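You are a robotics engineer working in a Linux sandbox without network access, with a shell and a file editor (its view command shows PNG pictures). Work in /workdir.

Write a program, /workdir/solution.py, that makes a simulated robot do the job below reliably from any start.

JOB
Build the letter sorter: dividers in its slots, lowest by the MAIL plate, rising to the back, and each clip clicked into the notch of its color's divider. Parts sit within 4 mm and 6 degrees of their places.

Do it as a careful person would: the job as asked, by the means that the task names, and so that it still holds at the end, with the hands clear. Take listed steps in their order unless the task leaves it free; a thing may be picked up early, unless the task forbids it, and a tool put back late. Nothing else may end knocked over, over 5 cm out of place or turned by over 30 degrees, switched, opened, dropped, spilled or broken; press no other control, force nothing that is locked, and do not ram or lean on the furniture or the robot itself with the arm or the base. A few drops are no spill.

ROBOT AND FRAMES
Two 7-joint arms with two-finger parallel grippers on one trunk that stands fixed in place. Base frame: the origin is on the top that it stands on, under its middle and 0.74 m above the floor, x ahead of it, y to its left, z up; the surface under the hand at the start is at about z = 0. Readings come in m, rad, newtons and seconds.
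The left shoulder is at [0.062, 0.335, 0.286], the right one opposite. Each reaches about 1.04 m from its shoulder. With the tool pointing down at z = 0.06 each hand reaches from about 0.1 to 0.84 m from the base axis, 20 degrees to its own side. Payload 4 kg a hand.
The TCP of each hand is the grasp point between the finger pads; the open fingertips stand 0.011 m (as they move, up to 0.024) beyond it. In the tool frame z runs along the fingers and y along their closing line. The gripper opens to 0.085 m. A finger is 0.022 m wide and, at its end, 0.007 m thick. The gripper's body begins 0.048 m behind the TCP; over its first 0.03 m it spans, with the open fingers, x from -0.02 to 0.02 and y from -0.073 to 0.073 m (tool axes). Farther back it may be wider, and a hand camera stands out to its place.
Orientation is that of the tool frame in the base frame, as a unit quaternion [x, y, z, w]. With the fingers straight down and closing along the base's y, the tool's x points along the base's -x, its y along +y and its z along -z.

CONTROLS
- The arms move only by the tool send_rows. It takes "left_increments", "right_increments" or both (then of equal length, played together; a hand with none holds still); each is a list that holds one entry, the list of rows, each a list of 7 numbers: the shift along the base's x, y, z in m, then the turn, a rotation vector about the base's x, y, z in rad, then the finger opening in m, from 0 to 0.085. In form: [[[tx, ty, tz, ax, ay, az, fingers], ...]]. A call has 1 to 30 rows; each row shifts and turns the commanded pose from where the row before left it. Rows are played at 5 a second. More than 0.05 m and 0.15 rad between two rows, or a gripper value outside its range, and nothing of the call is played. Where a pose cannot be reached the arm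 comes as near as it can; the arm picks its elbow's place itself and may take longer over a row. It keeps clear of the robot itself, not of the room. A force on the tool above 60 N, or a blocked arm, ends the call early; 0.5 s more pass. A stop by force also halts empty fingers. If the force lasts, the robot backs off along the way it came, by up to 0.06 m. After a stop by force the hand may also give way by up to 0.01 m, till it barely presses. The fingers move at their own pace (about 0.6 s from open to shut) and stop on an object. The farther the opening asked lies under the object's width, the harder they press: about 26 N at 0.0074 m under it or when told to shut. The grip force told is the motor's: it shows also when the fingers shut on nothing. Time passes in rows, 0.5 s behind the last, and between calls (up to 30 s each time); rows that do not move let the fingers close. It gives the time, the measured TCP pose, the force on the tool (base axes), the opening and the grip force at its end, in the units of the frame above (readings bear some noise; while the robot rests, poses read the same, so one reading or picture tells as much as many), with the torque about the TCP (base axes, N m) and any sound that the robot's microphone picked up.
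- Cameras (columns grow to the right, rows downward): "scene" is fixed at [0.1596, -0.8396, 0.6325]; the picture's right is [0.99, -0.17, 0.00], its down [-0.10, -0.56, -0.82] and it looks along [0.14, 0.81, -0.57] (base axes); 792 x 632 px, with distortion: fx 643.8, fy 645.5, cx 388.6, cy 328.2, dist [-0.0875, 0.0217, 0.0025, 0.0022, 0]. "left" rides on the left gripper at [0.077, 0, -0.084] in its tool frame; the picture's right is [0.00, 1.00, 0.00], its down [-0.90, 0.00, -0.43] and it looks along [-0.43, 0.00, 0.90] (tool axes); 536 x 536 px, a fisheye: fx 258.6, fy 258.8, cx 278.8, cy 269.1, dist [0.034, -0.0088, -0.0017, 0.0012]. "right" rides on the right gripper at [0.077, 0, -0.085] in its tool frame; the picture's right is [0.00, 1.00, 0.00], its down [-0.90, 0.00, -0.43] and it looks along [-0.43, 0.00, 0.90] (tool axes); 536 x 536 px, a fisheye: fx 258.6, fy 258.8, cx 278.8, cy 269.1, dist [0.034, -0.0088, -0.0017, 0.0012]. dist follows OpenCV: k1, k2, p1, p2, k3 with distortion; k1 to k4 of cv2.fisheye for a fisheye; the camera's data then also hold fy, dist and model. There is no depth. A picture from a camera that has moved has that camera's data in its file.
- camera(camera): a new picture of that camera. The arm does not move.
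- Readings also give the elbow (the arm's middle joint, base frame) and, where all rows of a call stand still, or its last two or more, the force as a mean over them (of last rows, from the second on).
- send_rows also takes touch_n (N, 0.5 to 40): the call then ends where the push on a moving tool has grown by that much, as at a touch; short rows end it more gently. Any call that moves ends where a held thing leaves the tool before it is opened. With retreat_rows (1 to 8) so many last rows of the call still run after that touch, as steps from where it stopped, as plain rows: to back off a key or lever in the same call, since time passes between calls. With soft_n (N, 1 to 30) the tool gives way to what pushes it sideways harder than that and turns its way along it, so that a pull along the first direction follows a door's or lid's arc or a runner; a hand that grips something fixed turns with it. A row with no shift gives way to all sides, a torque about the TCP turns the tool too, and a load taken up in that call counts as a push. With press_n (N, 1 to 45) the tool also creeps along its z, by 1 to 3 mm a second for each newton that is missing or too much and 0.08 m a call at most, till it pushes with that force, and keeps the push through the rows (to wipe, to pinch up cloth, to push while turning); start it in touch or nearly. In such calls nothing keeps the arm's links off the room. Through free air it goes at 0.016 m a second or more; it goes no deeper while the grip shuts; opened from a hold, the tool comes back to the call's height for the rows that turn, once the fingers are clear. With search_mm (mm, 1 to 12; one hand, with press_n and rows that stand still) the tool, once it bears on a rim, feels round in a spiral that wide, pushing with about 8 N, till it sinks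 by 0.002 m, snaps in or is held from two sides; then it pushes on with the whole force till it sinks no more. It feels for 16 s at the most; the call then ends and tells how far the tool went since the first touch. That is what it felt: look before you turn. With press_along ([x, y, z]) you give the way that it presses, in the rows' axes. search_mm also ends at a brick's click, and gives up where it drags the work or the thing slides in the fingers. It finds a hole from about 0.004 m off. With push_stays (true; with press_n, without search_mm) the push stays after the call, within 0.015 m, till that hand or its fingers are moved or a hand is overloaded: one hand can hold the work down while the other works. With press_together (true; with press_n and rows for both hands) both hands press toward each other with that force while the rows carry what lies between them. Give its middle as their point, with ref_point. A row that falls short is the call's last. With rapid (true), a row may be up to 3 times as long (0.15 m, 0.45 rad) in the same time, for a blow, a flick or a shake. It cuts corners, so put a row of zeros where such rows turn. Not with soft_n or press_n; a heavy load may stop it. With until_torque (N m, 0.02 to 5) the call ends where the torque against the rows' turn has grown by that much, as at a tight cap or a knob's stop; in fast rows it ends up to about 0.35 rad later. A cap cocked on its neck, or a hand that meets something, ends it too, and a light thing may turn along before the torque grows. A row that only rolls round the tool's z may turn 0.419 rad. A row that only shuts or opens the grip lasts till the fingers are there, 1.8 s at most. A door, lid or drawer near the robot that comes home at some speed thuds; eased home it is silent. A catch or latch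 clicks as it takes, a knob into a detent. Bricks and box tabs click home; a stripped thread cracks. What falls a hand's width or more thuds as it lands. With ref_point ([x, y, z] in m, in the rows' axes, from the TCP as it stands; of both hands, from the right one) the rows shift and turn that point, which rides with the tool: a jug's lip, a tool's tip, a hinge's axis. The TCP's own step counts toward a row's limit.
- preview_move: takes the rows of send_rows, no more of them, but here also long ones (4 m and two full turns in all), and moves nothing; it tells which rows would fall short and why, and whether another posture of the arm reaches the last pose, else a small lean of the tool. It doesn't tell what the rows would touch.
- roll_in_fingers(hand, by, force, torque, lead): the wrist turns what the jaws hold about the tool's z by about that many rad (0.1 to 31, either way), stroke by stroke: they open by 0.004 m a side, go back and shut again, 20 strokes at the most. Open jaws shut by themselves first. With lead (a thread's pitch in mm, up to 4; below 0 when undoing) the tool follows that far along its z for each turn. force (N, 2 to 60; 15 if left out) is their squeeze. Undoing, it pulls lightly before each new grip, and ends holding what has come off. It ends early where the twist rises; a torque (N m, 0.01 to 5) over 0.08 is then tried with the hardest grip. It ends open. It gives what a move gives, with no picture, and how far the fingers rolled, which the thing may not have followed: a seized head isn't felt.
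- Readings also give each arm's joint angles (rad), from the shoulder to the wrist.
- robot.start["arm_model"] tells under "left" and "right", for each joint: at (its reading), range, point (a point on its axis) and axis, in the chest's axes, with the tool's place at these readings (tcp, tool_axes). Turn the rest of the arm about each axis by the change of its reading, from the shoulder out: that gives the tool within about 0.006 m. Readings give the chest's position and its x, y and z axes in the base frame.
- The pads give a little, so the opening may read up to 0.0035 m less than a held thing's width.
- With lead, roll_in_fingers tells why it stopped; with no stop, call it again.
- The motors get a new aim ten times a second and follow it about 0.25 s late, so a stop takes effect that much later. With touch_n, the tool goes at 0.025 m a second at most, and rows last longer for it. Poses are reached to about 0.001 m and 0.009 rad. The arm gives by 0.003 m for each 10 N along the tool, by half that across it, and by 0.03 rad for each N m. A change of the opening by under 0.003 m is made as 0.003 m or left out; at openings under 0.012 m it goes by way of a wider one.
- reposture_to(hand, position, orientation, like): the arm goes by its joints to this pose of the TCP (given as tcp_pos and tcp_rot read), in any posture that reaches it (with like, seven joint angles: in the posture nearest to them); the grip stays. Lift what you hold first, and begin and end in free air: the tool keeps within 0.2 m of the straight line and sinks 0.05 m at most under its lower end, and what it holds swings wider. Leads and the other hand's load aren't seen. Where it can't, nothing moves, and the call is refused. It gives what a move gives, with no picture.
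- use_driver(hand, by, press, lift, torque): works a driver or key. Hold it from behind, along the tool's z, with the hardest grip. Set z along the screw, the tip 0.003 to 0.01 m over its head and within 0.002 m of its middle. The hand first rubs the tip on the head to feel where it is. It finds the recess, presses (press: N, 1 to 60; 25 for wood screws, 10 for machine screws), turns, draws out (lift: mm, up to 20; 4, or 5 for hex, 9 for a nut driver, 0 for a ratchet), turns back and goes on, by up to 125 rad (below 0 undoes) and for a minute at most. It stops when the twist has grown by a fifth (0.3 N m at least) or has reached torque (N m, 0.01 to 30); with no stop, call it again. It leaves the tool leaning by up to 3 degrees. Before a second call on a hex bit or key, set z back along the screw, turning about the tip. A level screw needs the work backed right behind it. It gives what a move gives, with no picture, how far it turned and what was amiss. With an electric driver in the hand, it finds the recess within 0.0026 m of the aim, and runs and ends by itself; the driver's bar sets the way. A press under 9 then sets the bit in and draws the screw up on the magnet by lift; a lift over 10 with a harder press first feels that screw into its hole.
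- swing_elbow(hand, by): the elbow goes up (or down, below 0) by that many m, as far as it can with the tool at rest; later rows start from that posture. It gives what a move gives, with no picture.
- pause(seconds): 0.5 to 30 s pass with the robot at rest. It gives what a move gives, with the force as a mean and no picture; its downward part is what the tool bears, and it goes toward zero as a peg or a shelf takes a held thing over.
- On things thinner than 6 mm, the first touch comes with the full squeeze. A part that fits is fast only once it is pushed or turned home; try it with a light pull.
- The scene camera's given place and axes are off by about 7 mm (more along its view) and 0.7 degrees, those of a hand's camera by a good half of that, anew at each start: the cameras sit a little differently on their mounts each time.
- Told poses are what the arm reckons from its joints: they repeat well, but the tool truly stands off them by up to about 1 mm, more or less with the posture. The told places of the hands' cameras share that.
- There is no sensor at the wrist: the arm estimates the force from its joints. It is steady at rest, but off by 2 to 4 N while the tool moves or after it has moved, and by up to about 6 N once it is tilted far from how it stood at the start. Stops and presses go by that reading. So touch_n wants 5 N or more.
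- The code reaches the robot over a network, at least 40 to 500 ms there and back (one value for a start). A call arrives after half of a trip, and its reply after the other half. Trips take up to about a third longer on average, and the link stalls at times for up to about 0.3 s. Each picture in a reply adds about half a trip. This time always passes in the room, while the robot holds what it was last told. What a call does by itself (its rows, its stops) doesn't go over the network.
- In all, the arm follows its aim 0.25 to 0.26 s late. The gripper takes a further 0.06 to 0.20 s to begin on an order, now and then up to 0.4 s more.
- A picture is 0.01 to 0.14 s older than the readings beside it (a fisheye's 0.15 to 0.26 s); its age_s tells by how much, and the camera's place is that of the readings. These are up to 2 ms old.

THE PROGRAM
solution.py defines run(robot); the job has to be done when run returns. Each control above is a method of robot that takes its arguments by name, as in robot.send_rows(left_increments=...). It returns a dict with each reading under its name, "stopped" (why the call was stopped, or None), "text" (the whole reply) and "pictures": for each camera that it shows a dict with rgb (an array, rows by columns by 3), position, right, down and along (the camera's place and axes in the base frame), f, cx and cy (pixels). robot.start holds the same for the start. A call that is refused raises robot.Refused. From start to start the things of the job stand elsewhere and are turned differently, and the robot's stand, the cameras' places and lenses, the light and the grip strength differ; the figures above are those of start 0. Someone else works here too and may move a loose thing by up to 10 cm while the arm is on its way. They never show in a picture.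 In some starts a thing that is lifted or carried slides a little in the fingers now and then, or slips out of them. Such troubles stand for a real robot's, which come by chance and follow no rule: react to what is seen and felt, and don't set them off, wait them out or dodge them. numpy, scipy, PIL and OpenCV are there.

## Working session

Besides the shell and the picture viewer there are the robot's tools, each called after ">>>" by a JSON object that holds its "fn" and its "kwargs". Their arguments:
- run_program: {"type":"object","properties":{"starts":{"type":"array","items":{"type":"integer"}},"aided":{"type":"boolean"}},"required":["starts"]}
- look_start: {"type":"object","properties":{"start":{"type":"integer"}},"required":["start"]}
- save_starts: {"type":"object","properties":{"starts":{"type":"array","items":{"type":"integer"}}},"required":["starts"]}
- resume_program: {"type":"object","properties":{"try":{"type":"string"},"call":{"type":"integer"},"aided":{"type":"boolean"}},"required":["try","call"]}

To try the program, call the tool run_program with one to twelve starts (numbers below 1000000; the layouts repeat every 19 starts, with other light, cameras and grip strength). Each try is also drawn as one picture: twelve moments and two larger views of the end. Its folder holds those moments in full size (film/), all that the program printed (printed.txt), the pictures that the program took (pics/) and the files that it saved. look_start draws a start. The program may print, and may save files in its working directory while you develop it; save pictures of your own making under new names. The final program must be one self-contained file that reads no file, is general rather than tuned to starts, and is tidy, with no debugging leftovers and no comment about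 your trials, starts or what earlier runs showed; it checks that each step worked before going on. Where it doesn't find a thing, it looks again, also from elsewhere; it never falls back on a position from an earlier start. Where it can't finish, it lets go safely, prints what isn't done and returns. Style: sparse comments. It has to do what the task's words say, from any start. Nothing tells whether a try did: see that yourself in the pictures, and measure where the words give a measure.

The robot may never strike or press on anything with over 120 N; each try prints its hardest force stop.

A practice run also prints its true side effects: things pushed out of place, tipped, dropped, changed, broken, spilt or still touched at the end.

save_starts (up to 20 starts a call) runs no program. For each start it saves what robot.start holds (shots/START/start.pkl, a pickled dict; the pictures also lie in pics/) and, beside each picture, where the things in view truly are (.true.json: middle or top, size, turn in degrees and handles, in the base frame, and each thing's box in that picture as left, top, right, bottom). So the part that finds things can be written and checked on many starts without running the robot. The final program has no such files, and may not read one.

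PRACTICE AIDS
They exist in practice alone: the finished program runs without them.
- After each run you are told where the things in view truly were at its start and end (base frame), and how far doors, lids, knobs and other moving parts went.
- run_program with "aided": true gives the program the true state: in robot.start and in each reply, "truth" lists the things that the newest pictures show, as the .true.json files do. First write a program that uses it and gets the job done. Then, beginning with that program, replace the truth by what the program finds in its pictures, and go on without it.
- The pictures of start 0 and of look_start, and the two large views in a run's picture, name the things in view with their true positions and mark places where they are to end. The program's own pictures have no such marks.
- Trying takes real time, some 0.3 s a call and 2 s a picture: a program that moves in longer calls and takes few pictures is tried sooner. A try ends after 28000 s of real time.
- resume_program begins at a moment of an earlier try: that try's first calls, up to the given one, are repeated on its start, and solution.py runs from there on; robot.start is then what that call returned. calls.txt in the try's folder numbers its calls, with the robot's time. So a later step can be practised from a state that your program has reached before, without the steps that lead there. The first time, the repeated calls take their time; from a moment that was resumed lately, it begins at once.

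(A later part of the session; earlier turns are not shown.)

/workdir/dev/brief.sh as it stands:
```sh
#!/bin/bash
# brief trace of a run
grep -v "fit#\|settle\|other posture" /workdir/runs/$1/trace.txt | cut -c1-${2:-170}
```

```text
truly, at the start (base frame, m): red striped divider middle [0.281, -0.176, 0.038], turned -88.0 degrees; yellow striped divider middle [0.208, 0.255, 0.046], turned -85.0 degrees; green striped divider middle [0.268, 0.26, 0.054], turned -85.0 degrees; blue striped divider middle [0.34, -0.173, 0.062], turned -88.0 degrees; red label clip middle [0.33, -0.308, 0.007], turned -108.0 degrees; yellow label clip middle [0.279, -0.375, 0.007], turned -121.0 degrees; green label clip middle [0.207, -0.411, 0.007], turned 53.0 degrees; blue label clip middle [0.207, -0.286, 0.013], turned -63.0 degrees; button of the rear black pen middle [0.467, -0.384, 0.121], slid to -0.0 (shut 0.0, open 0.006); button of the front black pen middle [0.402, -0.429, 0.127], slid to -0.0 (shut 0.0, open 0.006); teal marker cap middle [0.447, -0.378, 0.117], turned -164.0 degrees; button of the blue pen middle [0.473, -0.424, 0.121], slid to -0.0 (shut 0.0, open 0.006); button of the side black pen middle [0.447, -0.447, 0.12], slid to -0.0 (shut 0.0, open 0.006); green highlighter cap middle [0.411, -0.395, 0.107], turned -163.0 degrees; black pen middle [0.419, -0.404, 0.063], turned 170.0 degrees; black pen middle [0.447, -0.414, 0.06], turned 144.0 degrees
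truly, at the end (base frame, m): red striped divider middle [0.22, 0.04, 0.042], turned -90.0 degrees; yellow striped divider middle [0.248, 0.04, 0.05], turned -90.0 degrees; green striped divider middle [0.276, 0.04, 0.058], turned -90.0 degrees; blue striped divider middle [0.304, 0.04, 0.066], turned -90.0 degrees; red label clip middle [0.235, 0.055, 0.044], turned 91.0 degrees; yellow label clip middle [0.279, -0.375, 0.007], turned -121.0 degrees; green label clip middle [0.207, -0.411, 0.007], turned 53.0 degrees; blue label clip middle [0.207, -0.286, 0.013], turned -63.0 degrees; near louvred closet door middle [0.595, 0.679, 0.281], turned to -0.0 degrees (shut 0.0, open 75.0); rose quartz stone middle [0.399, 0.457, 0.063], turned -85.0 degrees; button of the front black pen middle [0.402, -0.429, 0.127], slid to -0.0 (shut 0.0, open 0.006); button of the side black pen middle [0.447, -0.447, 0.12], slid to -0.0 (shut 0.0, open 0.006); dried starfish middle [0.334, 0.544, 0.043], turned -42.0 degrees; navy box lid middle [0.326, 0.516, 0.019], turned -92.0 degrees; button of the blue pen middle [0.473, -0.424, 0.121], slid to -0.0 (shut 0.0, open 0.006); green highlighter cap middle [0.411, -0.395, 0.107], turned -163.0 degrees
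truly, parts that move: button of the rear black pen slides from 0 (shut) to 6 (open) mm: -0 at the start, -0 to -0 on the way, -0 at the end; button of the front black pen slides from 0 (shut) to 6 (open) mm: -0 at the start, -0 to -0 on the way, -0 at the end; button of the blue pen slides from 0 (shut) to 6 (open) mm: -0 at the start, -0 to -0 on the way, -0 at the end; button of the side black pen slides from 0 (shut) to 6 (open) mm: -0 at the start, -0 to -0 on the way, -0 at the end; near louvred closet door turns from 0 (shut) to 75 (open) degrees: -0 at the start, -0 to -0 on the way, -0 at the end
Looking again: the red clip does not come upright.
Looking again: the red clip slipped out of the fingers.
Looking again: no hand can reach the red clip.
Looking again: no hand can reach the red clip.
Looking again: no hand can reach the red clip.
Not done: the yellow divider is not in its slot; the red clip is not clicked on; the yellow clip is not clicked on; the green clip is not clicked on; the blue clip is not clicked on.
cpu 234.462027524

start 4: the program ran to its end; ended at 2076 s after 971 calls; force stops 0; side effects: none; picture: runs/024_start4/film.png
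truly, at the start (base frame, m): red striped divider middle [0.248, -0.053, 0.038], turned -55.0 degrees; yellow striped divider middle [0.211, 0.434, 0.046], turned -94.0 degrees; green striped divider middle [0.271, 0.43, 0.054], turned -94.0 degrees; blue striped divider middle [0.297, -0.018, 0.062], turned -55.0 degrees; red label clip middle [0.312, -0.175, 0.007], turned 168.0 degrees; yellow label clip middle [0.221, -0.286, 0.007], turned -97.0 degrees; green label clip middle [0.333, -0.232, 0.007], turned 91.0 degrees; blue label clip middle [0.247, -0.217, 0.007], turned 160.0 degrees; teal marker cap middle [0.447, -0.228, 0.117], turned -164.0 degrees; button of the rear black pen middle [0.467, -0.234, 0.121], slid to -0.0 (shut 0.0, open 0.006); green highlighter cap middle [0.411, -0.245, 0.107], turned -163.0 degrees; button of the blue pen middle [0.473, -0.274, 0.121], slid to -0.0 (shut 0.0, open 0.006); button of the front black pen middle [0.402, -0.279, 0.127], slid to -0.0 (shut 0.0, open 0.006); button of the side black pen middle [0.447, -0.297, 0.12], slid to -0.0 (shut 0.0, open 0.006); black pen middle [0.419, -0.254, 0.063], turned 170.0 degrees; black pen middle [0.447, -0.264, 0.06], turned 144.0 degrees
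truly, at the end (base frame, m): red striped divider middle [0.22, 0.189, 0.042], turned -90.0 degrees; yellow striped divider middle [0.248, 0.189, 0.05], turned 90.0 degrees; green striped divider middle [0.276, 0.189, 0.058], turned 90.0 degrees; blue striped divider middle [0.304, 0.19, 0.066], turned -90.0 degrees; red label clip middle [0.22, 0.189, 0.069], turned -90.0 degrees; yellow label clip middle [0.248, 0.189, 0.085], turned 90.0 degrees; green label clip middle [0.276, 0.189, 0.101], turned 90.0 degrees; blue label clip middle [0.304, 0.19, 0.117], turned 90.0 degrees; rose quartz stone middle [0.398, 0.607, 0.063], turned -85.0 degrees; shredder switch middle [0.16, -0.883, 0.352], slid to 0.0 (shut 0.0, open 0.036); note sheet middle [0.38, 0.437, 0.0], its own corners [[0.331, 0.513, 0.0], [0.291, 0.421, 0.0], [0.428, 0.361, 0.0], [0.469, 0.453, 0.0]], 100% lying open; paper shredder middle [0.235, -0.9, 0.173], turned -90.0 degrees; divider holder middle [0.241, 0.432, 0.01], turned -94.0 degrees; navy box lid middle [0.326, 0.666, 0.019], turned -92.0 degrees; near louvred closet door middle [0.595, 0.829, 0.281], turned to -0.0 degrees (shut 0.0, open 75.0); labelled envelope middle [0.517, 0.627, 0.001], turned -99.0 degrees
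truly, parts that move: button of the rear black pen slides from 0 (shut) to 6 (open) mm: -0 at the start, -0 to -0 on the way, -0 at the end; button of the blue pen slides from 0 (shut) to 6 (open) mm: -0 at the start, -0 to -0 on the way, -0 at the end; button of the front black pen slides from 0 (shut) to 6 (open) mm: -0 at the start, -0 to -0 on the way, -0 at the end; button of the side black pen slides from 0 (shut) to 6 (open) mm: -0 at the start, -0 to -0 on the way, -0 at the end; near louvred closet door turns from 0 (shut) to 75 (open) degrees: -0 at the start, -0 to -0 on the way, -0 at the end; shredder switch slides from 0 (shut) to 36 (open) mm: 0 at the start, 0 to 0 on the way, 0 at the end
Looking again: the green divider slipped out of the fingers.
Looking again: the green divider slipped out of the fingers.
Looking again: the green divider slipped out of the fingers.
Looking again: the fingers did not close on the green divider.
Looking again: the yellow clip is not where it was.
Looking again: no hand can reach the yellow clip.
Looking again: no hand can reach the yellow clip.
The letter sorter is built.
cpu 268.723038292

start 5: the program ran to its end; ended at 1266 s after 494 calls; force stops 0; side effects: none; picture: runs/024_start5/film.png
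truly, at the start (base frame, m): red striped divider middle [0.217, -0.17, 0.038], turned -90.0 degrees; yellow striped divider middle [0.206, 0.261, 0.046], turned -86.0 degrees; green striped divider middle [0.266, 0.266, 0.054], turned -86.0 degrees; blue striped divider middle [0.277, -0.17, 0.062], turned -90.0 degrees; red label clip middle [0.339, -0.232, 0.007], turned -162.0 degrees; yellow label clip middle [0.263, -0.408, 0.007], turned 98.0 degrees; green label clip middle [0.355, -0.372, 0.007], turned -152.0 degrees; blue label clip middle [0.315, -0.303, 0.007], turned -140.0 degrees; button of the blue pen middle [0.473, -0.424, 0.121], slid to -0.0 (shut 0.0, open 0.006); button of the side black pen middle [0.447, -0.447, 0.12], slid to -0.0 (shut 0.0, open 0.006); button of the front black pen middle [0.402, -0.429, 0.127], slid to -0.0 (shut 0.0, open 0.006); button of the rear black pen middle [0.467, -0.384, 0.121], slid to -0.0 (shut 0.0, open 0.006); teal marker cap middle [0.447, -0.378, 0.117], turned -164.0 degrees; green highlighter cap middle [0.411, -0.395, 0.107], turned -163.0 degrees; blue pen middle [0.437, -0.422, 0.061], turned 152.0 degrees; black pen middle [0.447, -0.414, 0.06], turned 144.0 degrees
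truly, at the end (base frame, m): red striped divider middle [0.22, 0.04, 0.042], turned -90.0 degrees; yellow striped divider middle [0.248, 0.04, 0.05], turned -90.0 degrees; green striped divider middle [0.276, 0.04, 0.058], turned -90.0 degrees; blue striped divider middle [0.304, 0.04, 0.066], turned -90.0 degrees; red label clip middle [0.101, -0.255, 0.007], turned 54.0 degrees; yellow label clip middle [0.263, -0.408, 0.007], turned 98.0 degrees; green label clip middle [0.355, -0.372, 0.007], turned -152.0 degrees; blue label clip middle [0.315, -0.303, 0.007], turned -140.0 degrees; near louvred closet door middle [0.595, 0.679, 0.281], turned to -0.0 degrees (shut 0.0, open 75.0); rose quartz stone middle [0.399, 0.457, 0.063], turned -85.0 degrees; button of the front black pen middle [0.402, -0.429, 0.127], slid to -0.0 (shut 0.0, open 0.006); button of the side black pen middle [0.447, -0.447, 0.12], slid to -0.0 (shut 0.0, open 0.006); dried starfish middle [0.334, 0.544, 0.043], turned -42.0 degrees; navy box lid middle [0.326, 0.516, 0.019], turned -92.0 degrees; button of the blue pen middle [0.473, -0.424, 0.121], slid to -0.0 (shut 0.0, open 0.006); green highlighter cap middle [0.411, -0.395, 0.107], turned -163.0 degrees
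truly, parts that move: button of the blue pen slides from 0 (shut) to 6 (open) mm: -0 at the start, -0 to -0 on the way, -0 at the end; button of the side black pen slides from 0 (shut) to 6 (open) mm: -0 at the start, -0 to -0 on the way, -0 at the end; button of the front black pen slides from 0 (shut) to 6 (open) mm: -0 at the start, -0 to -0 on the way, -0 at the end; button of the rear black pen slides from 0 (shut) to 6 (open) mm: -0 at the start, -0 to -0 on the way, -0 at the end; near louvred closet door turns from 0 (shut) to 75 (open) degrees: -0 at the start, -0 to -0 on the way, -0 at the end
Looking again: the yellow divider slipped out of the fingers.
Looking again: the red clip slipped out of the fingers.
Looking again: no hand can reach the red clip.
Looking again: no hand can reach the red clip.
Looking again: no hand can reach the red clip.
Looking again: no hand can reach the red clip.
Not done: the red clip is not clicked on; the yellow clip is not clicked on; the green clip is not clicked on; the blue clip is not clicked on.
cpu 200.42126044

start 6: the program ran to its end; ended at 1753 s after 788 calls; force stops 0; side effects: none; picture: runs/024_start6/film.png
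truly, at the start (base frame, m): red striped divider middle [0.205, -0.066, 0.038], turned -86.0 degrees; yellow striped divider middle [0.215, 0.355, 0.046], turned -90.0 degrees; green striped divider middle [0.275, 0.355, 0.054], turned -90.0 degrees; blue striped divider middle [0.265, -0.062, 0.062], turned -86.0 degrees; red label clip middle [0.312, -0.186, 0.007], turned -151.0 degrees; yellow label clip middle [0.334, -0.399, 0.007], turned 60.0 degrees; green label clip middle [0.21, -0.309, 0.007], turned 0.0 degrees; blue label clip middle [0.23, -0.238, 0.007], turned -35.0 degrees; button of the rear black pen middle [0.467, -0.284, 0.121], slid to -0.0 (shut 0.0, open 0.006); teal marker cap middle [0.447, -0.278, 0.117], turned -164.0 degrees; button of the blue pen middle [0.473, -0.324, 0.121], slid to -0.0 (shut 0.0, open 0.006); button of the front black pen middle [0.402, -0.329, 0.127], slid to -0.0 (shut 0.0, open 0.006); button of the side black pen middle [0.447, -0.347, 0.12], slid to -0.0 (shut 0.0, open 0.006); green highlighter cap middle [0.411, -0.295, 0.107], turned -163.0 degrees; black pen middle [0.447, -0.314, 0.06], turned 144.0 degrees; black pen middle [0.419, -0.304, 0.063], turned 170.0 degrees
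truly, at the end (base frame, m): red striped divider middle [0.22, 0.14, 0.042], turned -90.0 degrees; yellow striped divider middle [0.248, 0.14, 0.05], turned -90.0 degrees; green striped divider middle [0.276, 0.14, 0.058], turned -90.0 degrees; blue striped divider middle [0.304, 0.14, 0.066], turned -90.0 degrees; red label clip middle [0.22, 0.14, 0.069], turned -90.0 degrees; yellow label clip middle [0.248, 0.14, 0.085], turned 90.0 degrees; green label clip middle [0.276, 0.14, 0.101], turned 90.0 degrees; blue label clip middle [0.304, 0.14, 0.117], turned 90.0 degrees; rose quartz stone middle [0.399, 0.557, 0.063], turned -85.0 degrees; near louvred closet door middle [0.595, 0.779, 0.281], turned to -0.0 degrees (shut 0.0, open 75.0); note sheet middle [0.38, 0.387, 0.0], its own corners [[0.331, 0.463, 0.0], [0.291, 0.371, 0.0], [0.428, 0.311, 0.0], [0.469, 0.402, 0.0]], 100% lying open; navy box lid middle [0.326, 0.616, 0.019], turned -92.0 degrees; dried starfish middle [0.334, 0.644, 0.043], turned -42.0 degrees; button of the side black pen middle [0.447, -0.347, 0.12], slid to -0.0 (shut 0.0, open 0.006); labelled envelope middle [0.517, 0.577, 0.001], turned -99.0 degrees; button of the front black pen middle [0.402, -0.329, 0.127], slid to -0.0 (shut 0.0, open 0.006)
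truly, parts that move: button of the rear black pen slides from 0 (shut) to 6 (open) mm: -0 at the start, -0 to -0 on the way, -0 at the end; button of the blue pen slides from 0 (shut) to 6 (open) mm: -0 at the start, -0 to -0 on the way, -0 at the end; button of the front black pen slides from 0 (shut) to 6 (open) mm: -0 at the start, -0 to -0 on the way, -0 at the end; button of the side black pen slides from 0 (shut) to 6 (open) mm: -0 at the start, -0 to -0 on the way, -0 at the end; near louvred closet door turns from 0 (shut) to 75 (open) degrees: -0 at the start, -0 to -0 on the way, -0 at the end
Looking again: the right hand met something on its way.
Looking again: the yellow clip slipped out of the fingers.
Looking again: the green clip slipped out of the fingers.
The letter sorter is built.
cpu 168.71040909

start 7: the program ran to its end; ended at 1990 s after 926 calls; force stops 0; side effects: none; picture: runs/024_start7/film.png
truly, at the start (base frame, m): red striped divider middle [0.163, -0.037, 0.038], turned -90.0 degrees; yellow striped divider middle [0.163, 0.393, 0.046], turned -92.0 degrees; green striped divider middle [0.222, 0.391, 0.054], turned -92.0 degrees; blue striped divider middle [0.223, -0.037, 0.062], turned -90.0 degrees; red label clip middle [0.28, -0.073, 0.007], turned 16.0 degrees; yellow label clip middle [0.176, -0.203, 0.007], turned 178.0 degrees; green label clip middle [0.28, -0.141, 0.007], turned 89.0 degrees; blue label clip middle [0.206, -0.156, 0.007], turned -176.0 degrees; teal marker cap middle [0.397, -0.228, 0.117], turned -164.0 degrees; button of the rear black pen middle [0.417, -0.234, 0.121], slid to -0.0 (shut 0.0, open 0.006); green highlighter cap middle [0.361, -0.245, 0.107], turned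 -163.0 degrees; button of the front black pen middle [0.352, -0.279, 0.127], slid to -0.0 (shut 0.0, open 0.006); button of the blue pen middle [0.423, -0.274, 0.121], slid to -0.0 (shut 0.0, open 0.006); bank notice envelope middle [0.491, -0.008, 0.02], turned 179.0 degrees; black pen middle [0.369, -0.254, 0.063], turned 170.0 degrees; button of the side black pen middle [0.397, -0.297, 0.12], slid to -0.0 (shut 0.0, open 0.006)
truly, at the end (base frame, m): red striped divider middle [0.17, 0.19, 0.042], turned -90.0 degrees; yellow striped divider middle [0.198, 0.19, 0.05], turned 90.0 degrees; green striped divider middle [0.226, 0.19, 0.058], turned 90.0 degrees; blue striped divider middle [0.254, 0.19, 0.066], turned -90.0 degrees; red label clip middle [0.17, 0.19, 0.069], turned 90.0 degrees; yellow label clip middle [0.198, 0.19, 0.085], turned -90.0 degrees; green label clip middle [0.226, 0.19, 0.101], turned 90.0 degrees; blue label clip middle [0.254, 0.19, 0.117], turned 90.0 degrees; rose quartz stone middle [0.348, 0.607, 0.063], turned -85.0 degrees; note sheet middle [0.328, 0.445, 0.0], its own corners [[0.283, 0.523, 0.0], [0.239, 0.433, 0.0], [0.374, 0.367, 0.0], [0.418, 0.457, 0.0]], 100% lying open; near louvred closet door middle [0.545, 0.829, 0.281], turned to -0.0 degrees (shut 0.0, open 75.0); paper shredder middle [0.185, -0.9, 0.173], turned -90.0 degrees; shredder switch middle [0.11, -0.883, 0.352], slid to 0.0 (shut 0.0, open 0.036); phone bill envelope middle [0.559, 0.296, 0.017], turned -3.0 degrees; labelled envelope middle [0.467, 0.627, 0.001], turned -99.0 degrees; rent notice envelope middle [0.557, 0.284, 0.015], turned 0.0 degrees
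truly, parts that move: button of the rear black pen slides from 0 (shut) to 6 (open) mm: -0 at the start, -0 to -0 on the way, -0 at the end; button of the front black pen slides from 0 (shut) to 6 (open) mm: -0 at the start, -0 to -0 on the way, -0 at the end; button of the blue pen slides from 0 (shut) to 6 (open) mm: -0 at the start, -0 to -0 on the way, -0 at the end; button of the side black pen slides from 0 (shut) to 6 (open) mm: -0 at the start, -0 to -0 on the way, -0 at the end; near louvred closet door turns from 0 (shut) to 75 (open) degrees: -0 at the start, -0 to -0 on the way, -0 at the end; shredder switch slides from 0 (shut) to 36 (open) mm: 0 at the start, 0 to 0 on the way, 0 at the end
Looking again: the green divider slipped out of the fingers.
Looking again: the fingers did not close on the green divider.
Looking again: the fingers did not close on the green divider.
Looking again: the yellow clip is not where it was.
Looking again: no hand can reach the green clip.
The letter sorter is built.
cpu 232.974882978

start 8: the program ran to its end; ended at 1182 s after 620 calls; force stops 0; side effects: none; picture: runs/024_start8/film.png
truly, at the start (base frame, m): red striped divider middle [0.198, -0.172, 0.038], turned -72.0 degrees; yellow striped divider middle [0.162, 0.262, 0.046], turned -87.0 degrees; green striped divider middle [0.222, 0.266, 0.054], turned -87.0 degrees; blue striped divider middle [0.255, -0.154, 0.062], turned -72.0 degrees; red label clip middle [0.275, -0.352, 0.007], turned -162.0 degrees; yellow label clip middle [0.209, -0.486, 0.007], turned 175.0 degrees; green label clip middle [0.26, -0.43, 0.007], turned 63.0 degrees; blue label clip middle [0.175, -0.294, 0.007], turned -92.0 degrees; button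 of the side black pen middle [0.397, -0.447, 0.12], slid to -0.0 (shut 0.0, open 0.006); button of the blue pen middle [0.423, -0.424, 0.121], slid to -0.0 (shut 0.0, open 0.006); button of the front black pen middle [0.352, -0.429, 0.127], slid to -0.0 (shut 0.0, open 0.006); button of the rear black pen middle [0.417, -0.384, 0.121], slid to -0.0 (shut 0.0, open 0.006); teal marker cap middle [0.397, -0.378, 0.117], turned -164.0 degrees; green highlighter cap middle [0.361, -0.395, 0.107], turned -163.0 degrees; blue pen middle [0.387, -0.422, 0.061], turned 152.0 degrees; black pen middle [0.377, -0.416, 0.06], turned 151.0 degrees
truly, at the end (base frame, m): red striped divider middle [0.172, 0.038, 0.042], turned -92.0 degrees; yellow striped divider middle [0.2, 0.036, 0.05], turned 88.0 degrees; green striped divider middle [0.227, 0.036, 0.058], turned -91.0 degrees; blue striped divider middle [0.255, 0.036, 0.066], turned -92.0 degrees; red label clip middle [0.172, 0.038, 0.069], turned 88.0 degrees; yellow label clip middle [0.2, 0.036, 0.085], turned 88.0 degrees; green label clip middle [0.227, 0.036, 0.101], turned 89.0 degrees; blue label clip middle [0.255, 0.036, 0.117], turned -92.0 degrees; near louvred closet door middle [0.545, 0.679, 0.281], turned to -0.0 degrees (shut 0.0, open 75.0); rose quartz stone middle [0.349, 0.457, 0.063], turned -85.0 degrees; button of the side black pen middle [0.397, -0.447, 0.12], slid to -0.0 (shut 0.0, open 0.006); button of the front black pen middle [0.352, -0.429, 0.127], slid to -0.0 (shut 0.0, open 0.006); button of the blue pen middle [0.423, -0.424, 0.121], slid to -0.0 (shut 0.0, open 0.006); dried starfish middle [0.284, 0.544, 0.043], turned -42.0 degrees; labelled envelope middle [0.467, 0.477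, 0.001], turned -99.0 degrees; button of the rear black pen middle [0.417, -0.384, 0.121], slid to -0.0 (shut 0.0, open 0.006)
truly, parts that move: button of the side black pen slides from 0 (shut) to 6 (open) mm: -0 at the start, -0 to -0 on the way, -0 at the end; button of the blue pen slides from 0 (shut) to 6 (open) mm: -0 at the start, -0 to -0 on the way, -0 at the end; button of the front black pen slides from 0 (shut) to 6 (open) mm: -0 at the start, -0 to -0 on the way, -0 at the end; button of the rear black pen slides from 0 (shut) to 6 (open) mm: -0 at the start, -0 to -0 on the way, -0 at the end; near louvred closet door turns from 0 (shut) to 75 (open) degrees: -0 at the start, -0 to -0 on the way, -0 at the end; top pages of the notebook turns from 0 (shut) to 178 (open) degrees: -0 at the start, -0 to -0 on the way, -0 at the end
Looking again: the red divider slipped out of the fingers.
The letter sorter is built.
cpu 164.670015974

start 9: the program ran to its end; ended at 1414 s after 686 calls; force stops 0; side effects: none; picture: runs/024_start9/film.png
truly, at the start (base frame, m): red striped divider middle [0.264, -0.111, 0.038], turned -85.0 degrees; yellow striped divider middle [0.215, 0.305, 0.046], turned -90.0 degrees; green striped divider middle [0.275, 0.305, 0.054], turned -90.0 degrees; blue striped divider middle [0.324, -0.105, 0.062], turned -85.0 degrees; red label clip middle [0.351, -0.299, 0.007], turned 33.0 degrees; yellow label clip middle [0.287, -0.262, 0.013], turned -107.0 degrees; green label clip middle [0.251, -0.326, 0.007], turned -11.0 degrees; blue label clip middle [0.226, -0.27, 0.013], turned -100.0 degrees; button of the rear black pen middle [0.467, -0.334, 0.121], slid to -0.0 (shut 0.0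, open 0.006); teal marker cap middle [0.447, -0.328, 0.117], turned -164.0 degrees; button of the blue pen middle [0.473, -0.374, 0.121], slid to -0.0 (shut 0.0, open 0.006); button of the front black pen middle [0.402, -0.379, 0.127], slid to -0.0 (shut 0.0, open 0.006); green highlighter cap middle [0.411, -0.345, 0.107], turned -163.0 degrees; button of the side black pen middle [0.447, -0.397, 0.12], slid to -0.0 (shut 0.0, open 0.006); black pen middle [0.419, -0.354, 0.063], turned 170.0 degrees; black pen middle [0.447, -0.364, 0.06], turned 144.0 degrees
truly, at the end (base frame, m): red striped divider middle [0.22, 0.09, 0.042], turned -90.0 degrees; yellow striped divider middle [0.248, 0.09, 0.05], turned -90.0 degrees; green striped divider middle [0.276, 0.09, 0.058], turned -90.0 degrees; blue striped divider middle [0.304, 0.09, 0.066], turned -90.0 degrees; red label clip middle [0.22, 0.09, 0.069], turned 90.0 degrees; yellow label clip middle [0.248, 0.09, 0.085], turned -89.0 degrees; green label clip middle [0.276, 0.09, 0.101], turned 91.0 degrees; blue label clip middle [0.304, 0.09, 0.117], turned -89.0 degrees; rose quartz stone middle [0.399, 0.507, 0.063], turned -85.0 degrees; near louvred closet door middle [0.595, 0.729, 0.281], turned to -0.0 degrees (shut 0.0, open 75.0); dried starfish middle [0.334, 0.594, 0.043], turned -42.0 degrees; button of the side black pen middle [0.447, -0.397, 0.12], slid to -0.0 (shut 0.0, open 0.006); navy box lid middle [0.326, 0.566, 0.019], turned -92.0 degrees; button of the front black pen middle [0.402, -0.379, 0.127], slid to -0.0 (shut 0.0, open 0.006); button of the blue pen middle [0.473, -0.374, 0.121], slid to -0.0 (shut 0.0, open 0.006); labelled envelope middle [0.517, 0.527, 0.001], turned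 -99.0 degrees
truly, parts that move: button of the rear black pen slides from 0 (shut) to 6 (open) mm: -0 at the start, -0 to -0 on the way, -0 at the end; button of the blue pen slides from 0 (shut) to 6 (open) mm: -0 at the start, -0 to -0 on the way, -0 at the end; button of the front black pen slides from 0 (shut) to 6 (open) mm: -0 at the start, -0 to -0 on the way, -0 at the end; button of the side black pen slides from 0 (shut) to 6 (open) mm: -0 at the start, -0 to -0 on the way, -0 at the end; near louvred closet door turns from 0 (shut) to 75 (open) degrees: -0 at the start, -0 to -0 on the way, -0 at the end; closet side desk drawer slides from 0 (shut) to 300 (open) mm: 0 at the start, 0 to 0 on the way, 0 at the end
Looking again: the yellow clip slipped out of the fingers.
Looking again: the green clip slipped out of the fingers.
Looking again: the green clip is the other way round.
The letter sorter is built.
cpu 155.557379156

start 10: the program did not end by itself; ended at 417 s after 213 calls; force stops 0; side effects: none; picture: runs/024_start10/film.png
truly, at the start (base frame, m): red striped divider middle [0.236, -0.073, 0.038], turned -69.0 degrees; yellow striped divider middle [0.212, 0.35, 0.046], turned -91.0 degrees; green striped divider middle [0.272, 0.349, 0.054], turned -91.0 degrees; blue striped divider middle [0.292, -0.051, 0.062], turned -69.0 degrees; red label clip middle [0.319, -0.2, 0.007], turned -42.0 degrees; yellow label clip middle [0.295, -0.298, 0.007], turned -36.0 degrees; green label clip middle [0.224, -0.331, 0.007], turned 79.0 degrees; blue label clip middle [0.223, -0.211, 0.007], turned 29.0 degrees; teal marker cap middle [0.447, -0.278, 0.117], turned -164.0 degrees; button of the rear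 black pen middle [0.467, -0.284, 0.121], slid to -0.0 (shut 0.0, open 0.006); green highlighter cap middle [0.411, -0.295, 0.107], turned -163.0 degrees; button of the front black pen middle [0.402, -0.329, 0.127], slid to -0.0 (shut 0.0, open 0.006); button of the blue pen middle [0.473, -0.324, 0.121], slid to -0.0 (shut 0.0, open 0.006); button of the side black pen middle [0.447, -0.347, 0.12], slid to -0.0 (shut 0.0, open 0.006); black pen middle [0.419, -0.304, 0.063], turned 170.0 degrees; black pen middle [0.447, -0.314, 0.06], turned 144.0 degrees
truly, at the end (base frame, m): red striped divider middle [0.22, 0.14, 0.042], turned -90.0 degrees; yellow striped divider middle [0.248, 0.14, 0.05], turned -90.0 degrees; green striped divider middle [0.274, 0.439, 0.069], turned -92.0 degrees; blue striped divider middle [0.292, -0.052, 0.062], turned -70.0 degrees; red label clip middle [0.319, -0.2, 0.007], turned -42.0 degrees; yellow label clip middle [0.295, -0.298, 0.007], turned -36.0 degrees; green label clip middle [0.224, -0.331, 0.007], turned 79.0 degrees; blue label clip middle [0.223, -0.211, 0.007], turned 29.0 degrees; rose quartz stone middle [0.399, 0.557, 0.063], turned -85.0 degrees; near louvred closet door middle [0.595, 0.779, 0.281], turned to -0.0 degrees (shut 0.0, open 75.0); note sheet middle [0.38, 0.387, 0.0], its own corners [[0.331, 0.463, 0.0], [0.291, 0.371, 0.0], [0.428, 0.311, 0.0], [0.469, 0.402, 0.0]], 100% lying open; navy box lid middle [0.326, 0.616, 0.019], turned -92.0 degrees; dried starfish middle [0.334, 0.644, 0.043], turned -42.0 degrees; button of the side black pen middle [0.447, -0.347, 0.12], slid to -0.0 (shut 0.0, open 0.006); labelled envelope middle [0.517, 0.577, 0.001], turned -99.0 degrees; button of the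 front black pen middle [0.402, -0.329, 0.127], slid to -0.0 (shut 0.0, open 0.006)
truly, parts that move: button of the rear black pen slides from 0 (shut) to 6 (open) mm: -0 at the start, -0 to -0 on the way, -0 at the end; button of the front black pen slides from 0 (shut) to 6 (open) mm: -0 at the start, -0 to -0 on the way, -0 at the end; button of the blue pen slides from 0 (shut) to 6 (open) mm: -0 at the start, -0 to -0 on the way, -0 at the end; button of the side black pen slides from 0 (shut) to 6 (open) mm: -0 at the start, -0 to -0 on the way, -0 at the end; near louvred closet door turns from 0 (shut) to 75 (open) degrees: -0 at the start, -0 to -0 on the way, -0 at the end
Looking again: the green divider is not to be seen in the fingers.

start 11: the program ran to its end; ended at 1917 s after 839 calls; force stops 0; side effects: none; picture: runs/024_start11/film.png
truly, at the start (base frame, m): red striped divider middle [0.162, -0.039, 0.038], turned -87.0 degrees; yellow striped divider middle [0.156, 0.444, 0.046], turned -88.0 degrees; green striped divider middle [0.216, 0.447, 0.054], turned -88.0 degrees; blue striped divider middle [0.222, -0.036, 0.062], turned -87.0 degrees; red label clip middle [0.287, -0.024, 0.007], turned -26.0 degrees; yellow label clip middle [0.175, -0.325, 0.007], turned 59.0 degrees; green label clip middle [0.226, -0.16, 0.007], turned -129.0 degrees; blue label clip middle [0.277, -0.15, 0.013], turned -108.0 degrees; teal marker cap middle [0.397, -0.228, 0.117], turned -164.0 degrees; button of the rear black pen middle [0.417, -0.234, 0.121], slid to -0.0 (shut 0.0, open 0.006); green highlighter cap middle [0.361, -0.245, 0.107], turned -163.0 degrees; bank notice envelope middle [0.491, -0.008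, 0.02], turned 179.0 degrees; stapled course notes middle [0.473, 0.02, 0.005], turned -88.0 degrees; button of the front black pen middle [0.352, -0.279, 0.127], slid to -0.0 (shut 0.0, open 0.006); button of the blue pen middle [0.423, -0.274, 0.121], slid to -0.0 (shut 0.0, open 0.006); stapled loan statement middle [0.485, 0.034, 0.005], turned -92.0 degrees
truly, at the end (base frame, m): red striped divider middle [0.176, 0.191, 0.042], turned -91.0 degrees; yellow striped divider middle [0.204, 0.191, 0.05], turned 89.0 degrees; green striped divider middle [0.232, 0.19, 0.058], turned -91.0 degrees; blue striped divider middle [0.26, 0.19, 0.066], turned -91.0 degrees; red label clip middle [0.176, 0.191, 0.069], turned 89.0 degrees; yellow label clip middle [0.204, 0.191, 0.085], turned -91.0 degrees; green label clip middle [0.232, 0.19, 0.101], turned -91.0 degrees; blue label clip middle [0.26, 0.177, 0.121], turned -91.0 degrees; rose quartz stone middle [0.349, 0.607, 0.063], turned -85.0 degrees; note sheet middle [0.33, 0.437, 0.0], its own corners [[0.281, 0.513, 0.0], [0.241, 0.421, 0.0], [0.378, 0.361, 0.0], [0.419, 0.452, 0.0]], 100% lying open; near louvred closet door middle [0.545, 0.829, 0.281], turned to -0.0 degrees (shut 0.0, open 75.0); paper shredder middle [0.185, -0.9, 0.173], turned -90.0 degrees; shredder switch middle [0.11, -0.883, 0.352], slid to 0.0 (shut 0.0, open 0.036); phone bill envelope middle [0.559, 0.296, 0.017], turned -3.0 degrees; labelled envelope middle [0.467, 0.627, 0.001], turned -99.0 degrees; folded receipt middle [0.548, 0.261, 0.022], turned 0.0 degrees
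truly, parts that move: button of the rear black pen slides from 0 (shut) to 6 (open) mm: -0 at the start, -0 to -0 on the way, -0 at the end; button of the front black pen slides from 0 (shut) to 6 (open) mm: -0 at the start, -0 to -0 on the way, -0 at the end; button of the blue pen slides from 0 (shut) to 6 (open) mm: -0 at the start, -0 to -0 on the way, -0 at the end; button of the side black pen slides from 0 (shut) to 6 (open) mm: -0 at the start, -0 to -0 on the way, -0 at the end; near louvred closet door turns from 0 (shut) to 75 (open) degrees: -0 at the start, -0 to -0 on the way, -0 at the end; closet side desk drawer slides from 0 (shut) to 300 (open) mm: 0 at the start, 0 to 0 on the way, 0 at the end; shredder switch slides from 0 (shut) to 36 (open) mm: 0 at the start, 0 to 0 on the way, 0 at the end
Looking again: the yellow clip slipped out of the fingers.
Looking again: the yellow clip is the other way round.
Looking again: the green clip is not where it was.
Looking again: no hand can reach the red clip.
Looking again: the blue clip slipped out of the fingers.
The letter sorter is built.
cpu 184.015962293
```

```bash
cd /workdir; dmesg 2>/dev/null | tail -5; free -m; for s in 1 2 10; do echo == $s; ls runs/024_start$s; cat runs/024_start$s/printed.txt; tail -n 3 runs/024_start$s/calls.txt; dev/brief.sh 024_start$s 200 | tail -n 12; done
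```

```text
               total        used        free      shared  buff/cache   available
Mem:            3984         337        3658          13         216        3647
Swap:              0           0           0
== 1
calls.txt
film
film.png
pics
printed.txt
solution.py
trace.txt
Looking again: the blue divider slipped out of the fingers.
225 437.5 s pause
226 437.6 s camera
227 445.1 s reposture_to
       held [4.6, -0.0, -4.3, -179.0, 0.0, -18.9] corr [-2.58, 3.25, -2.81, -0.26, 0.31, -0.24]
       feel 17.3 of 23.0 off [-0.7, -0.4, 0.3] 
       in slot True
   335 seat_divider blue divider
       plans 336 cpu 2.1 [(0.21, 'left', [0.0, 0.0, -5.0], 0, [0.25, 0.09, 0.12])]
       grip left 0.004 25.2 [2.4, -0.7, 2.0]
   362 insert left blue divider
       low way True z [164. 236. 244.] n 18
       DROP blue divider 0.8663273225754552 [269.  31. 213.]
       SLIP at 370.7 blue divider tcp [272.  55. 178.] from [ 249. -109.  114.] None []
Looking again: the blue divider slipped out of the fingers.
   371 back_off 
== 2
calls.txt
film
film.png
pics
printed.txt
solution.py
trace.txt
Looking again: the blue divider slipped out of the fingers.
343 717.5 s pause
344 717.7 s camera
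345 725.2 s reposture_to
   725 surveyed cpu 17 views..70 corr [[-0.6, -1.0, -2.4, -0.1, 0.1, 0.5], [-1.1, -3.1, 5.0, -0.3, 0.5, 0.0]]
        base  [211.7 189.9   0.3] yaw -90.2 up [-0.  0.  1.] ['red divider', 'yellow divider', 'green divider', 'blue divider']
        red divider 0.065 [169.6 190.1  74.2] yaw 89.7 up [ 0. -0.  1.] []
        yellow divider 0.081 [197.6 190.   90.3] yaw -90.2 up [-0.  0.  1.] []
        green divider 0.097 [225.7 189.8 106.4] yaw 89.8 up [-0. -0.  1.] []
        blue divider 0.113 [253.4 189.7 122.3] yaw -90.3 up [-0.  0.  1.] []
        red clip  [ 276.7 -173.8    6.6] yaw 69.5 up [ 0.  1. -0.] []
        yellow clip  [ 163.  -335.7    6.6] yaw 173.0 up [-0.  1.  0.] []
        green clip  [ 281.5 -295.2    6.9] yaw 114.6 up [0. 1. 0.] []
        blue clip  [ 220.9 -139.8    7.2] yaw 9.9 up [0. 1. 0.] []
   725 mount_clip red clip red divider
       plans 0 cpu 0.0 []
== 10
calls.txt
film
film.png
pics
printed.txt
solution.py
trace.txt
Looking again: the green divider is not to be seen in the fingers.
211 409.7 s pause
212 409.8 s camera
213 416.7 s reposture_to
   268 seat_divider green divider
       plans 187 cpu 1.9 [(0.47, 'right', [-5.0, 0.0, -5.0], 12, [0.28, 0.14, 0.11])]
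       grip right 0.0041 22.2 [1.9, -1.3, 0.7]
   290 insert right green divider
       low way True z [147. 182. 202.] n 19
       DROP green divider 0.6496560016860224 [285. 245. 198.]
       no look left [0.46 0.18 0.19]
Looking again: the green divider is not to be seen in the fingers.
   317 back_off 
   326 set_down right
       low way True z [157. 197. 247.] n 23
       feel 15.2 of 45.0  
```

```bash
cd /workdir && dev/brief.sh 024_start11 200 | tail -n 48; grep -n "fit#" runs/024_start11/trace.txt | tail -n 4
```

```text
  1574 set_down left
       low way True z [ 66.  97. 158.] n 66
       feel 35.6 of 45.0  
       plans 10 cpu 0.1 [(0.93, 'left', [0.0, 0.0, 23.0], 0, [0.23, 0.19, 0.1])]
       grip left 0.0137 32.0 [2.0, -1.3, -2.4]
  1627 click_on left green clip green divider
       low way True z [ 77.  87. 162.] n 38
       held [0.0, -0.0, 24.1, 0.0, 179.6, 0.0] corr [-2.27, -3.24, 3.78, -0.5, 0.14, -0.18]
       feel 19.8 of 21.0 off [-0.1, -0.0, 0.7] 
       press True off [0.3, 0.4, -0.5] [-1.9, 1.3, 17.5]
       press True off [0.3, 0.4, -0.5] [-1.9, 1.3, 17.5]
  1652 mount_clip blue clip blue divider
       plans 16 cpu 0.2 [(0.59, 'left', [0.0, 0.0, 23.0], 0, [0.26, 0.19, 0.12])]
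       grip left 0.0137 31.8 [0.7, -0.8, -1.2]
  1681 click_on left blue clip blue divider
       low way True z [ 75. 111. 176.] n 31
       DROP blue clip 1.0314951214700303 [259. 168. 152.]
       SLIP at 1692.2 blue clip tcp [259. 190. 175.] from [ 276. -149.   35.] None []
Looking again: the blue clip slipped out of the fingers.
  1692 back_off 
  1781 surveyed cpu 6 views..140 corr [[-3.2, -0.7, -1.4, -0.1, 0.2, -0.5], [-2.3, -3.2, 3.8, -0.5, 0.1, -0.2]]
        base  [217.4 190.9   0.6] yaw -90.9 up [0. 0. 1.] ['red divider', 'yellow divider', 'green divider', 'blue divider']
        red divider 0.065 [175.5 191.7  74.6] yaw 89.2 up [-0. -0.  1.] ['red clip']
        yellow divider 0.081 [203.3 191.3  90.6] yaw -90.8 up [0. 0. 1.] ['yellow clip']
        green divider 0.097 [231.5 190.9 106.6] yaw 89.2 up [-0. -0.  1.] ['green clip']
        blue divider 0.113 [259.4 190.5 122.6] yaw 89.1 up [-0. -0.  1.] ['blue clip']
        red clip  [175.7 191.6  69. ] yaw 89.2 up [-0. -0.  1.] []
        yellow clip  [203.2 191.3  85.1] yaw -90.8 up [0. 0. 1.] []
        green clip  [231.6 190.8 101.1] yaw 89.2 up [-0. -0.  1.] []
        blue clip  [259.7 190.4 116.8] yaw 89.8 up [-0.   -0.03  1.  ] []
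  1781 mount_clip blue clip blue divider
  1781 push_home blue clip
       plans 4 cpu 0.1 [(1.74, 'right', [0.0, 0.0, 37.0], 2, [0.26, 0.19, 0.12])]
       feel 3.0 of 14.0  
       press False  [-0.6, -6.9, 35.3]
  1811 back_off 
  1916 surveyed cpu 6 views..152 corr [[-3.2, -0.7, -1.4, -0.1, 0.2, -0.5], [-2.3, -3.2, 3.8, -0.5, 0.1, -0.2]]
        base  [217.7 191.    0.6] yaw -90.8 up [0. 0. 1.] ['red divider', 'yellow divider', 'green divider', 'blue divider']
        red divider 0.065 [175.5 191.6  74.6] yaw 89.2 up [-0. -0.  1.] ['red clip']
        yellow divider 0.081 [203.6 191.2  90.6] yaw -90.7 up [0. 0. 1.] ['yellow clip']
        green divider 0.097 [231.8 190.8 106.7] yaw 89.2 up [-0. -0.  1.] ['green clip']
        blue divider 0.113 [259.6 190.4 122.6] yaw 89.2 up [-0. -0.  1.] ['blue clip']
        red clip  [175.5 191.6  69.1] yaw 89.2 up [-0. -0.  1.] []
        yellow clip  [203.6 191.2  85.1] yaw -90.7 up [0. 0. 1.] []
        green clip  [231.9 190.7 101.2] yaw 89.2 up [-0. -0.  1.] []
        blue clip  [259.6 190.4 117.1] yaw 89.2 up [-0. -0.  1.] []
The letter sorter is built.
cpu 184.015962293
329:      fit#81 [127] base 0.83 [-0.0, -0.0, -0.0, -0.0, 0.0, 0.0]; red divider 0.70 [-0.0, -0.1, -0.0, 0.1, -0.0, 0.1]; green divider 0.75 [0.0, -0.0, -0.0, -0.0, -0.0, -0.0]; blue divider 0.87 [0.0, -0.0, -0.0, 0.0, -0.0, -0.0]; yellow divider 0.79 [0.0, -0.2, -0.0, -0.0, -0.0, 0.0]
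336:      fit#82 [128] blue clip 0.79 [-0.1, -0.7, -0.1, 0.0, 0.0, -0.5]
337:      fit#83 [129] blue clip 0.84 [-0.1, 0.1, -0.4, 0.0, -0.0, -0.6]
361:      fit#84 [141] blue clip 0.39 [0.2, 0.5, 0.1, -0.0, 0.0, -1.5]
```

```bash
cd /workdir && dev/brief.sh 024_start3 190 | grep -v "divider 0\.\|^        base" | sed -n '/mount_clip/,$p' | cut -c1-190 | head -120
```

```text
   481 mount_clip red clip red divider
       plans 0 cpu 0.0 []
       plans 24 cpu 2.5 [(2.65, 'left', [6.0, -22.0, 0.0], 15, [0.2, -0.19, 0.01])]
       grip left 0.0251 25.6 [0.5, -2.1, -0.3]
   523 set_down left
       low way True z [68. 78. 78.] n 21
       feel 36.8 of 45.0  
       plans 0 cpu 0.1 []
       plans 26 cpu 1.6 [(4.52, 'left', [0.0, -20.0, 0.0], 0, [0.2, -0.19, 0.01])]
       grip left 0.0248 25.4 [1.4, -1.1, -1.7]
   562 set_down left
       low way True z [67. 67. 67.] n 9
       feel 35.0 of 45.0  
       plans 0 cpu 0.1 []
       plans 26 cpu 1.5 [(6.72, 'left', [0.0, -20.0, 0.0], 0, [0.2, -0.19, 0.01])]
       grip left 0.0248 25.8 [-0.5, -0.8, -1.5]
   599 set_down left
       low way True z [68. 68. 68.] n 9
       feel 35.5 of 45.0  
       plans 0 cpu 0.1 []
       plans 26 cpu 1.6 [(8.92, 'left', [0.0, -20.0, 0.0], 0, [0.2, -0.19, 0.01])]
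       grip left 0.0248 26.0 [1.1, -0.8, 0.1]
   636 set_down left
       low way True z [67. 67. 67.] n 9
       feel 36.1 of 45.0  
       plans 0 cpu 0.1 []
       plans 26 cpu 1.8 [(11.12, 'left', [0.0, -20.0, 0.0], 0, [0.2, -0.19, 0.01])]
       grip left 0.0248 26.0 [-0.2, -1.0, -0.4]
   672 set_down left
       low way True z [68. 68. 68.] n 9
       feel 35.8 of 45.0  
       plans 0 cpu 0.1 []
       plans 26 cpu 1.7 [(13.32, 'left', [0.0, -20.0, 0.0], 0, [0.2, -0.19, 0.01])]
       grip left 0.0248 25.3 [-0.1, -1.3, -1.3]
   709 set_down left
       low way True z [67. 67. 67.] n 9
       feel 35.0 of 45.0  
Looking again: the red clip does not come upright.
   724 back_off 
   820 surveyed cpu 18 views..74 corr [[-2.1, -0.1, -7.0, -0.5, 0.3, -0.2], [1.2, -4.5, -11.8, -0.2, 0.6, 0.1]]
        red clip  [ 199.3 -195.9    6.5] yaw -179.8 up [-0.  1.  0.] []
        yellow clip  [ 279.  -375.3    6. ] yaw 59.2 up [-0. -1. -0.] []
        green clip  [ 208.  -410.9    6. ] yaw 54.4 up [-0.  1. -0.] []
        blue clip  [ 207.1 -286.9   11.8] yaw 115.3 up [0. 0. 1.] []
   820 mount_clip red clip red divider
       plans 0 cpu 0.1 []
       plans 26 cpu 2.1 [(2.39, 'left', [0.0, 20.0, 0.0], 0, [0.38, 0.18, 0.01])]
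       grip left 0.0248 25.8 [0.1, 0.2, -1.3]
   861 set_down left
       low way True z [ 68. 138. 168.] n 36
       feel 35.7 of 45.0  
       plans 1 cpu 0.2 [(1.35, 'right', [0.0, 20.0, 14.0], 38, [0.39, 0.14, 0.01])]
       grip right 0.04 25.7 [-2.9, -0.9, 2.1]
   912 set_down right
       low way True z [68. 74. 77.] n 35
       feel 36.2 of 45.0  
       plans 20 cpu 0.1 [(0.09, 'right', [0.0, 0.0, 23.0], 0, [0.22, 0.04, 0.07])]
       grip right 0.0135 25.8 [-2.6, 1.1, 1.0]
   957 click_on right red clip red divider
       low way True z [ 82. 157. 177.] n 19
       DROP red clip 0.9738747175408147 [249.  56. 133.]
       SLIP at 965.2 red clip tcp [229.  45. 136.] from [396. 133.  36.] None []
Looking again: the red clip slipped out of the fingers.
   965 back_off 
  1042 surveyed cpu 17 views..91 corr [[-2.1, -0.1, -7.0, -0.5, 0.3, -0.2], [1.2, -4.5, -11.8, -0.2, 0.6, 0.1]]
        red clip  [234.1  54.6  46. ] yaw -127.0 up [-1.    0.04 -0.05] []
        yellow clip  [ 279.1 -376.1    5.7] yaw 59.5 up [-0. -1.  0.] []
        green clip  [ 208.  -411.3    6.4] yaw 54.1 up [-0.  1. -0.] []
        blue clip  [ 207.3 -287.1   11.8] yaw 115.5 up [ 0. -0.  1.] []
  1042 mount_clip red clip red divider
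       plans 0 cpu 0.0 []
       plans 0 cpu 0.0 []
       plans 0 cpu 0.0 []
       plans 0 cpu 0.0 []
  1042 free_clip red clip
       plans 4 cpu 0.3 [(1.19, 'left', [-20.0, 0.0, 0.0], 3, [0.54, 0.29, 0.02])]
       plans 4 cpu 0.4 [(1.84, 'left', [-19.0, 6.0, 0.0], 13, [0.54, 0.29, 0.02])]
       plans 90 cpu 0.5 [(2.41, 'left', [0.0, 0.0, 3.0], 0, [0.25, 0.04, 0.09])]
       grip left 0.0041 22.3 [-0.3, 0.0, 1.5]
       plans 0 cpu 0.0 []
Looking again: no hand can reach the red clip.
  1125 back_off 
  1125 set_down left
       low way True z [150. 240. 380.] n 46
       feel 34.9 of 45.0 off [0.6, 1.0, 0.1] 
  1237 surveyed cpu 18 views..108 corr [[-2.1, -0.1, -7.0, -0.5, 0.3, -0.2], [1.2, -4.5, -11.8, -0.2, 0.6, 0.1]]
        red clip  [234.2  55.9  44.5] yaw -35.9 up [-1.   -0.01 -0.01] []
        yellow clip  [ 279.4 -375.4    5.7] yaw 59.6 up [-0. -1.  0.] []
        green clip  [ 208.1 -410.7    6.4] yaw 54.3 up [-0.  1.  0.] []
        blue clip  [ 207.5 -286.7   12.7] yaw 114.3 up [-0.  0.  1.] []
  1237 mount_clip red clip red divider
       plans 0 cpu 0.0 []
       plans 0 cpu 0.0 []
       plans 0 cpu 0.0 []
       plans 0 cpu 0.0 []
  1237 free_clip red clip
       plans 8 cpu 0.6 [(1.59, 'right', [-20.0, 0.0, 0.0], 1, [0.38, 0.28, 0.02])]
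       plans 4 cpu 0.3 [(1.48, 'left', [-19.0, 6.0, 0.0], 16, [0.54, 0.3, 0.02])]
       plans 48 cpu 0.4 [(2.96, 'right', [-34.0, 0.0, 3.0], 0, [0.22, 0.04, 0.07])]
       grip left 0.0041 22.0 [-0.1, 0.9, 0.6]
       plans 0 cpu 0.0 []
Looking again: no hand can reach the red clip.
  1327 back_off 
  1327 set_down left
       low way True z [124. 204. 379.] n 59
       feel 35.2 of 45.0 off [-0.2, 0.2, 0.2] 
  1444 surveyed cpu 18 views..125 corr [[-2.1, -0.1, -7.0, -0.5, 0.3, -0.2], [1.2, -4.5, -11.8, -0.2, 0.6, 0.1]]
        red clip  [234.   55.5  45.5] yaw -76.3 up [-1.   -0.01 -0.02] []
        yellow clip  [ 279.  -374.9    6. ] yaw 59.3 up [ 0. -1. -0.] []
        green clip  [ 208.1 -410.6    6.6] yaw 54.2 up [-0.  1. -0.] []
        blue clip  [ 207.5 -286.6   12.3] yaw 115.2 up [ 0. -0.  1.] []
  1444 mount_clip red clip red divider
       plans 0 cpu 0.0 []
       plans 0 cpu 0.0 []
       plans 0 cpu 0.0 []
       plans 0 cpu 0.0 []
  1444 free_clip red clip
       plans 4 cpu 0.4 [(1.53, 'left', [-19.0, -6.0, 0.0], 15, [0.16, -0.15, 0.02])]
       plans 0 cpu 0.1 []
       plans 90 cpu 0.5 [(2.6, 'left', [0.0, 0.0, 3.0], 0, [0.25, 0.04, 0.09])]
```

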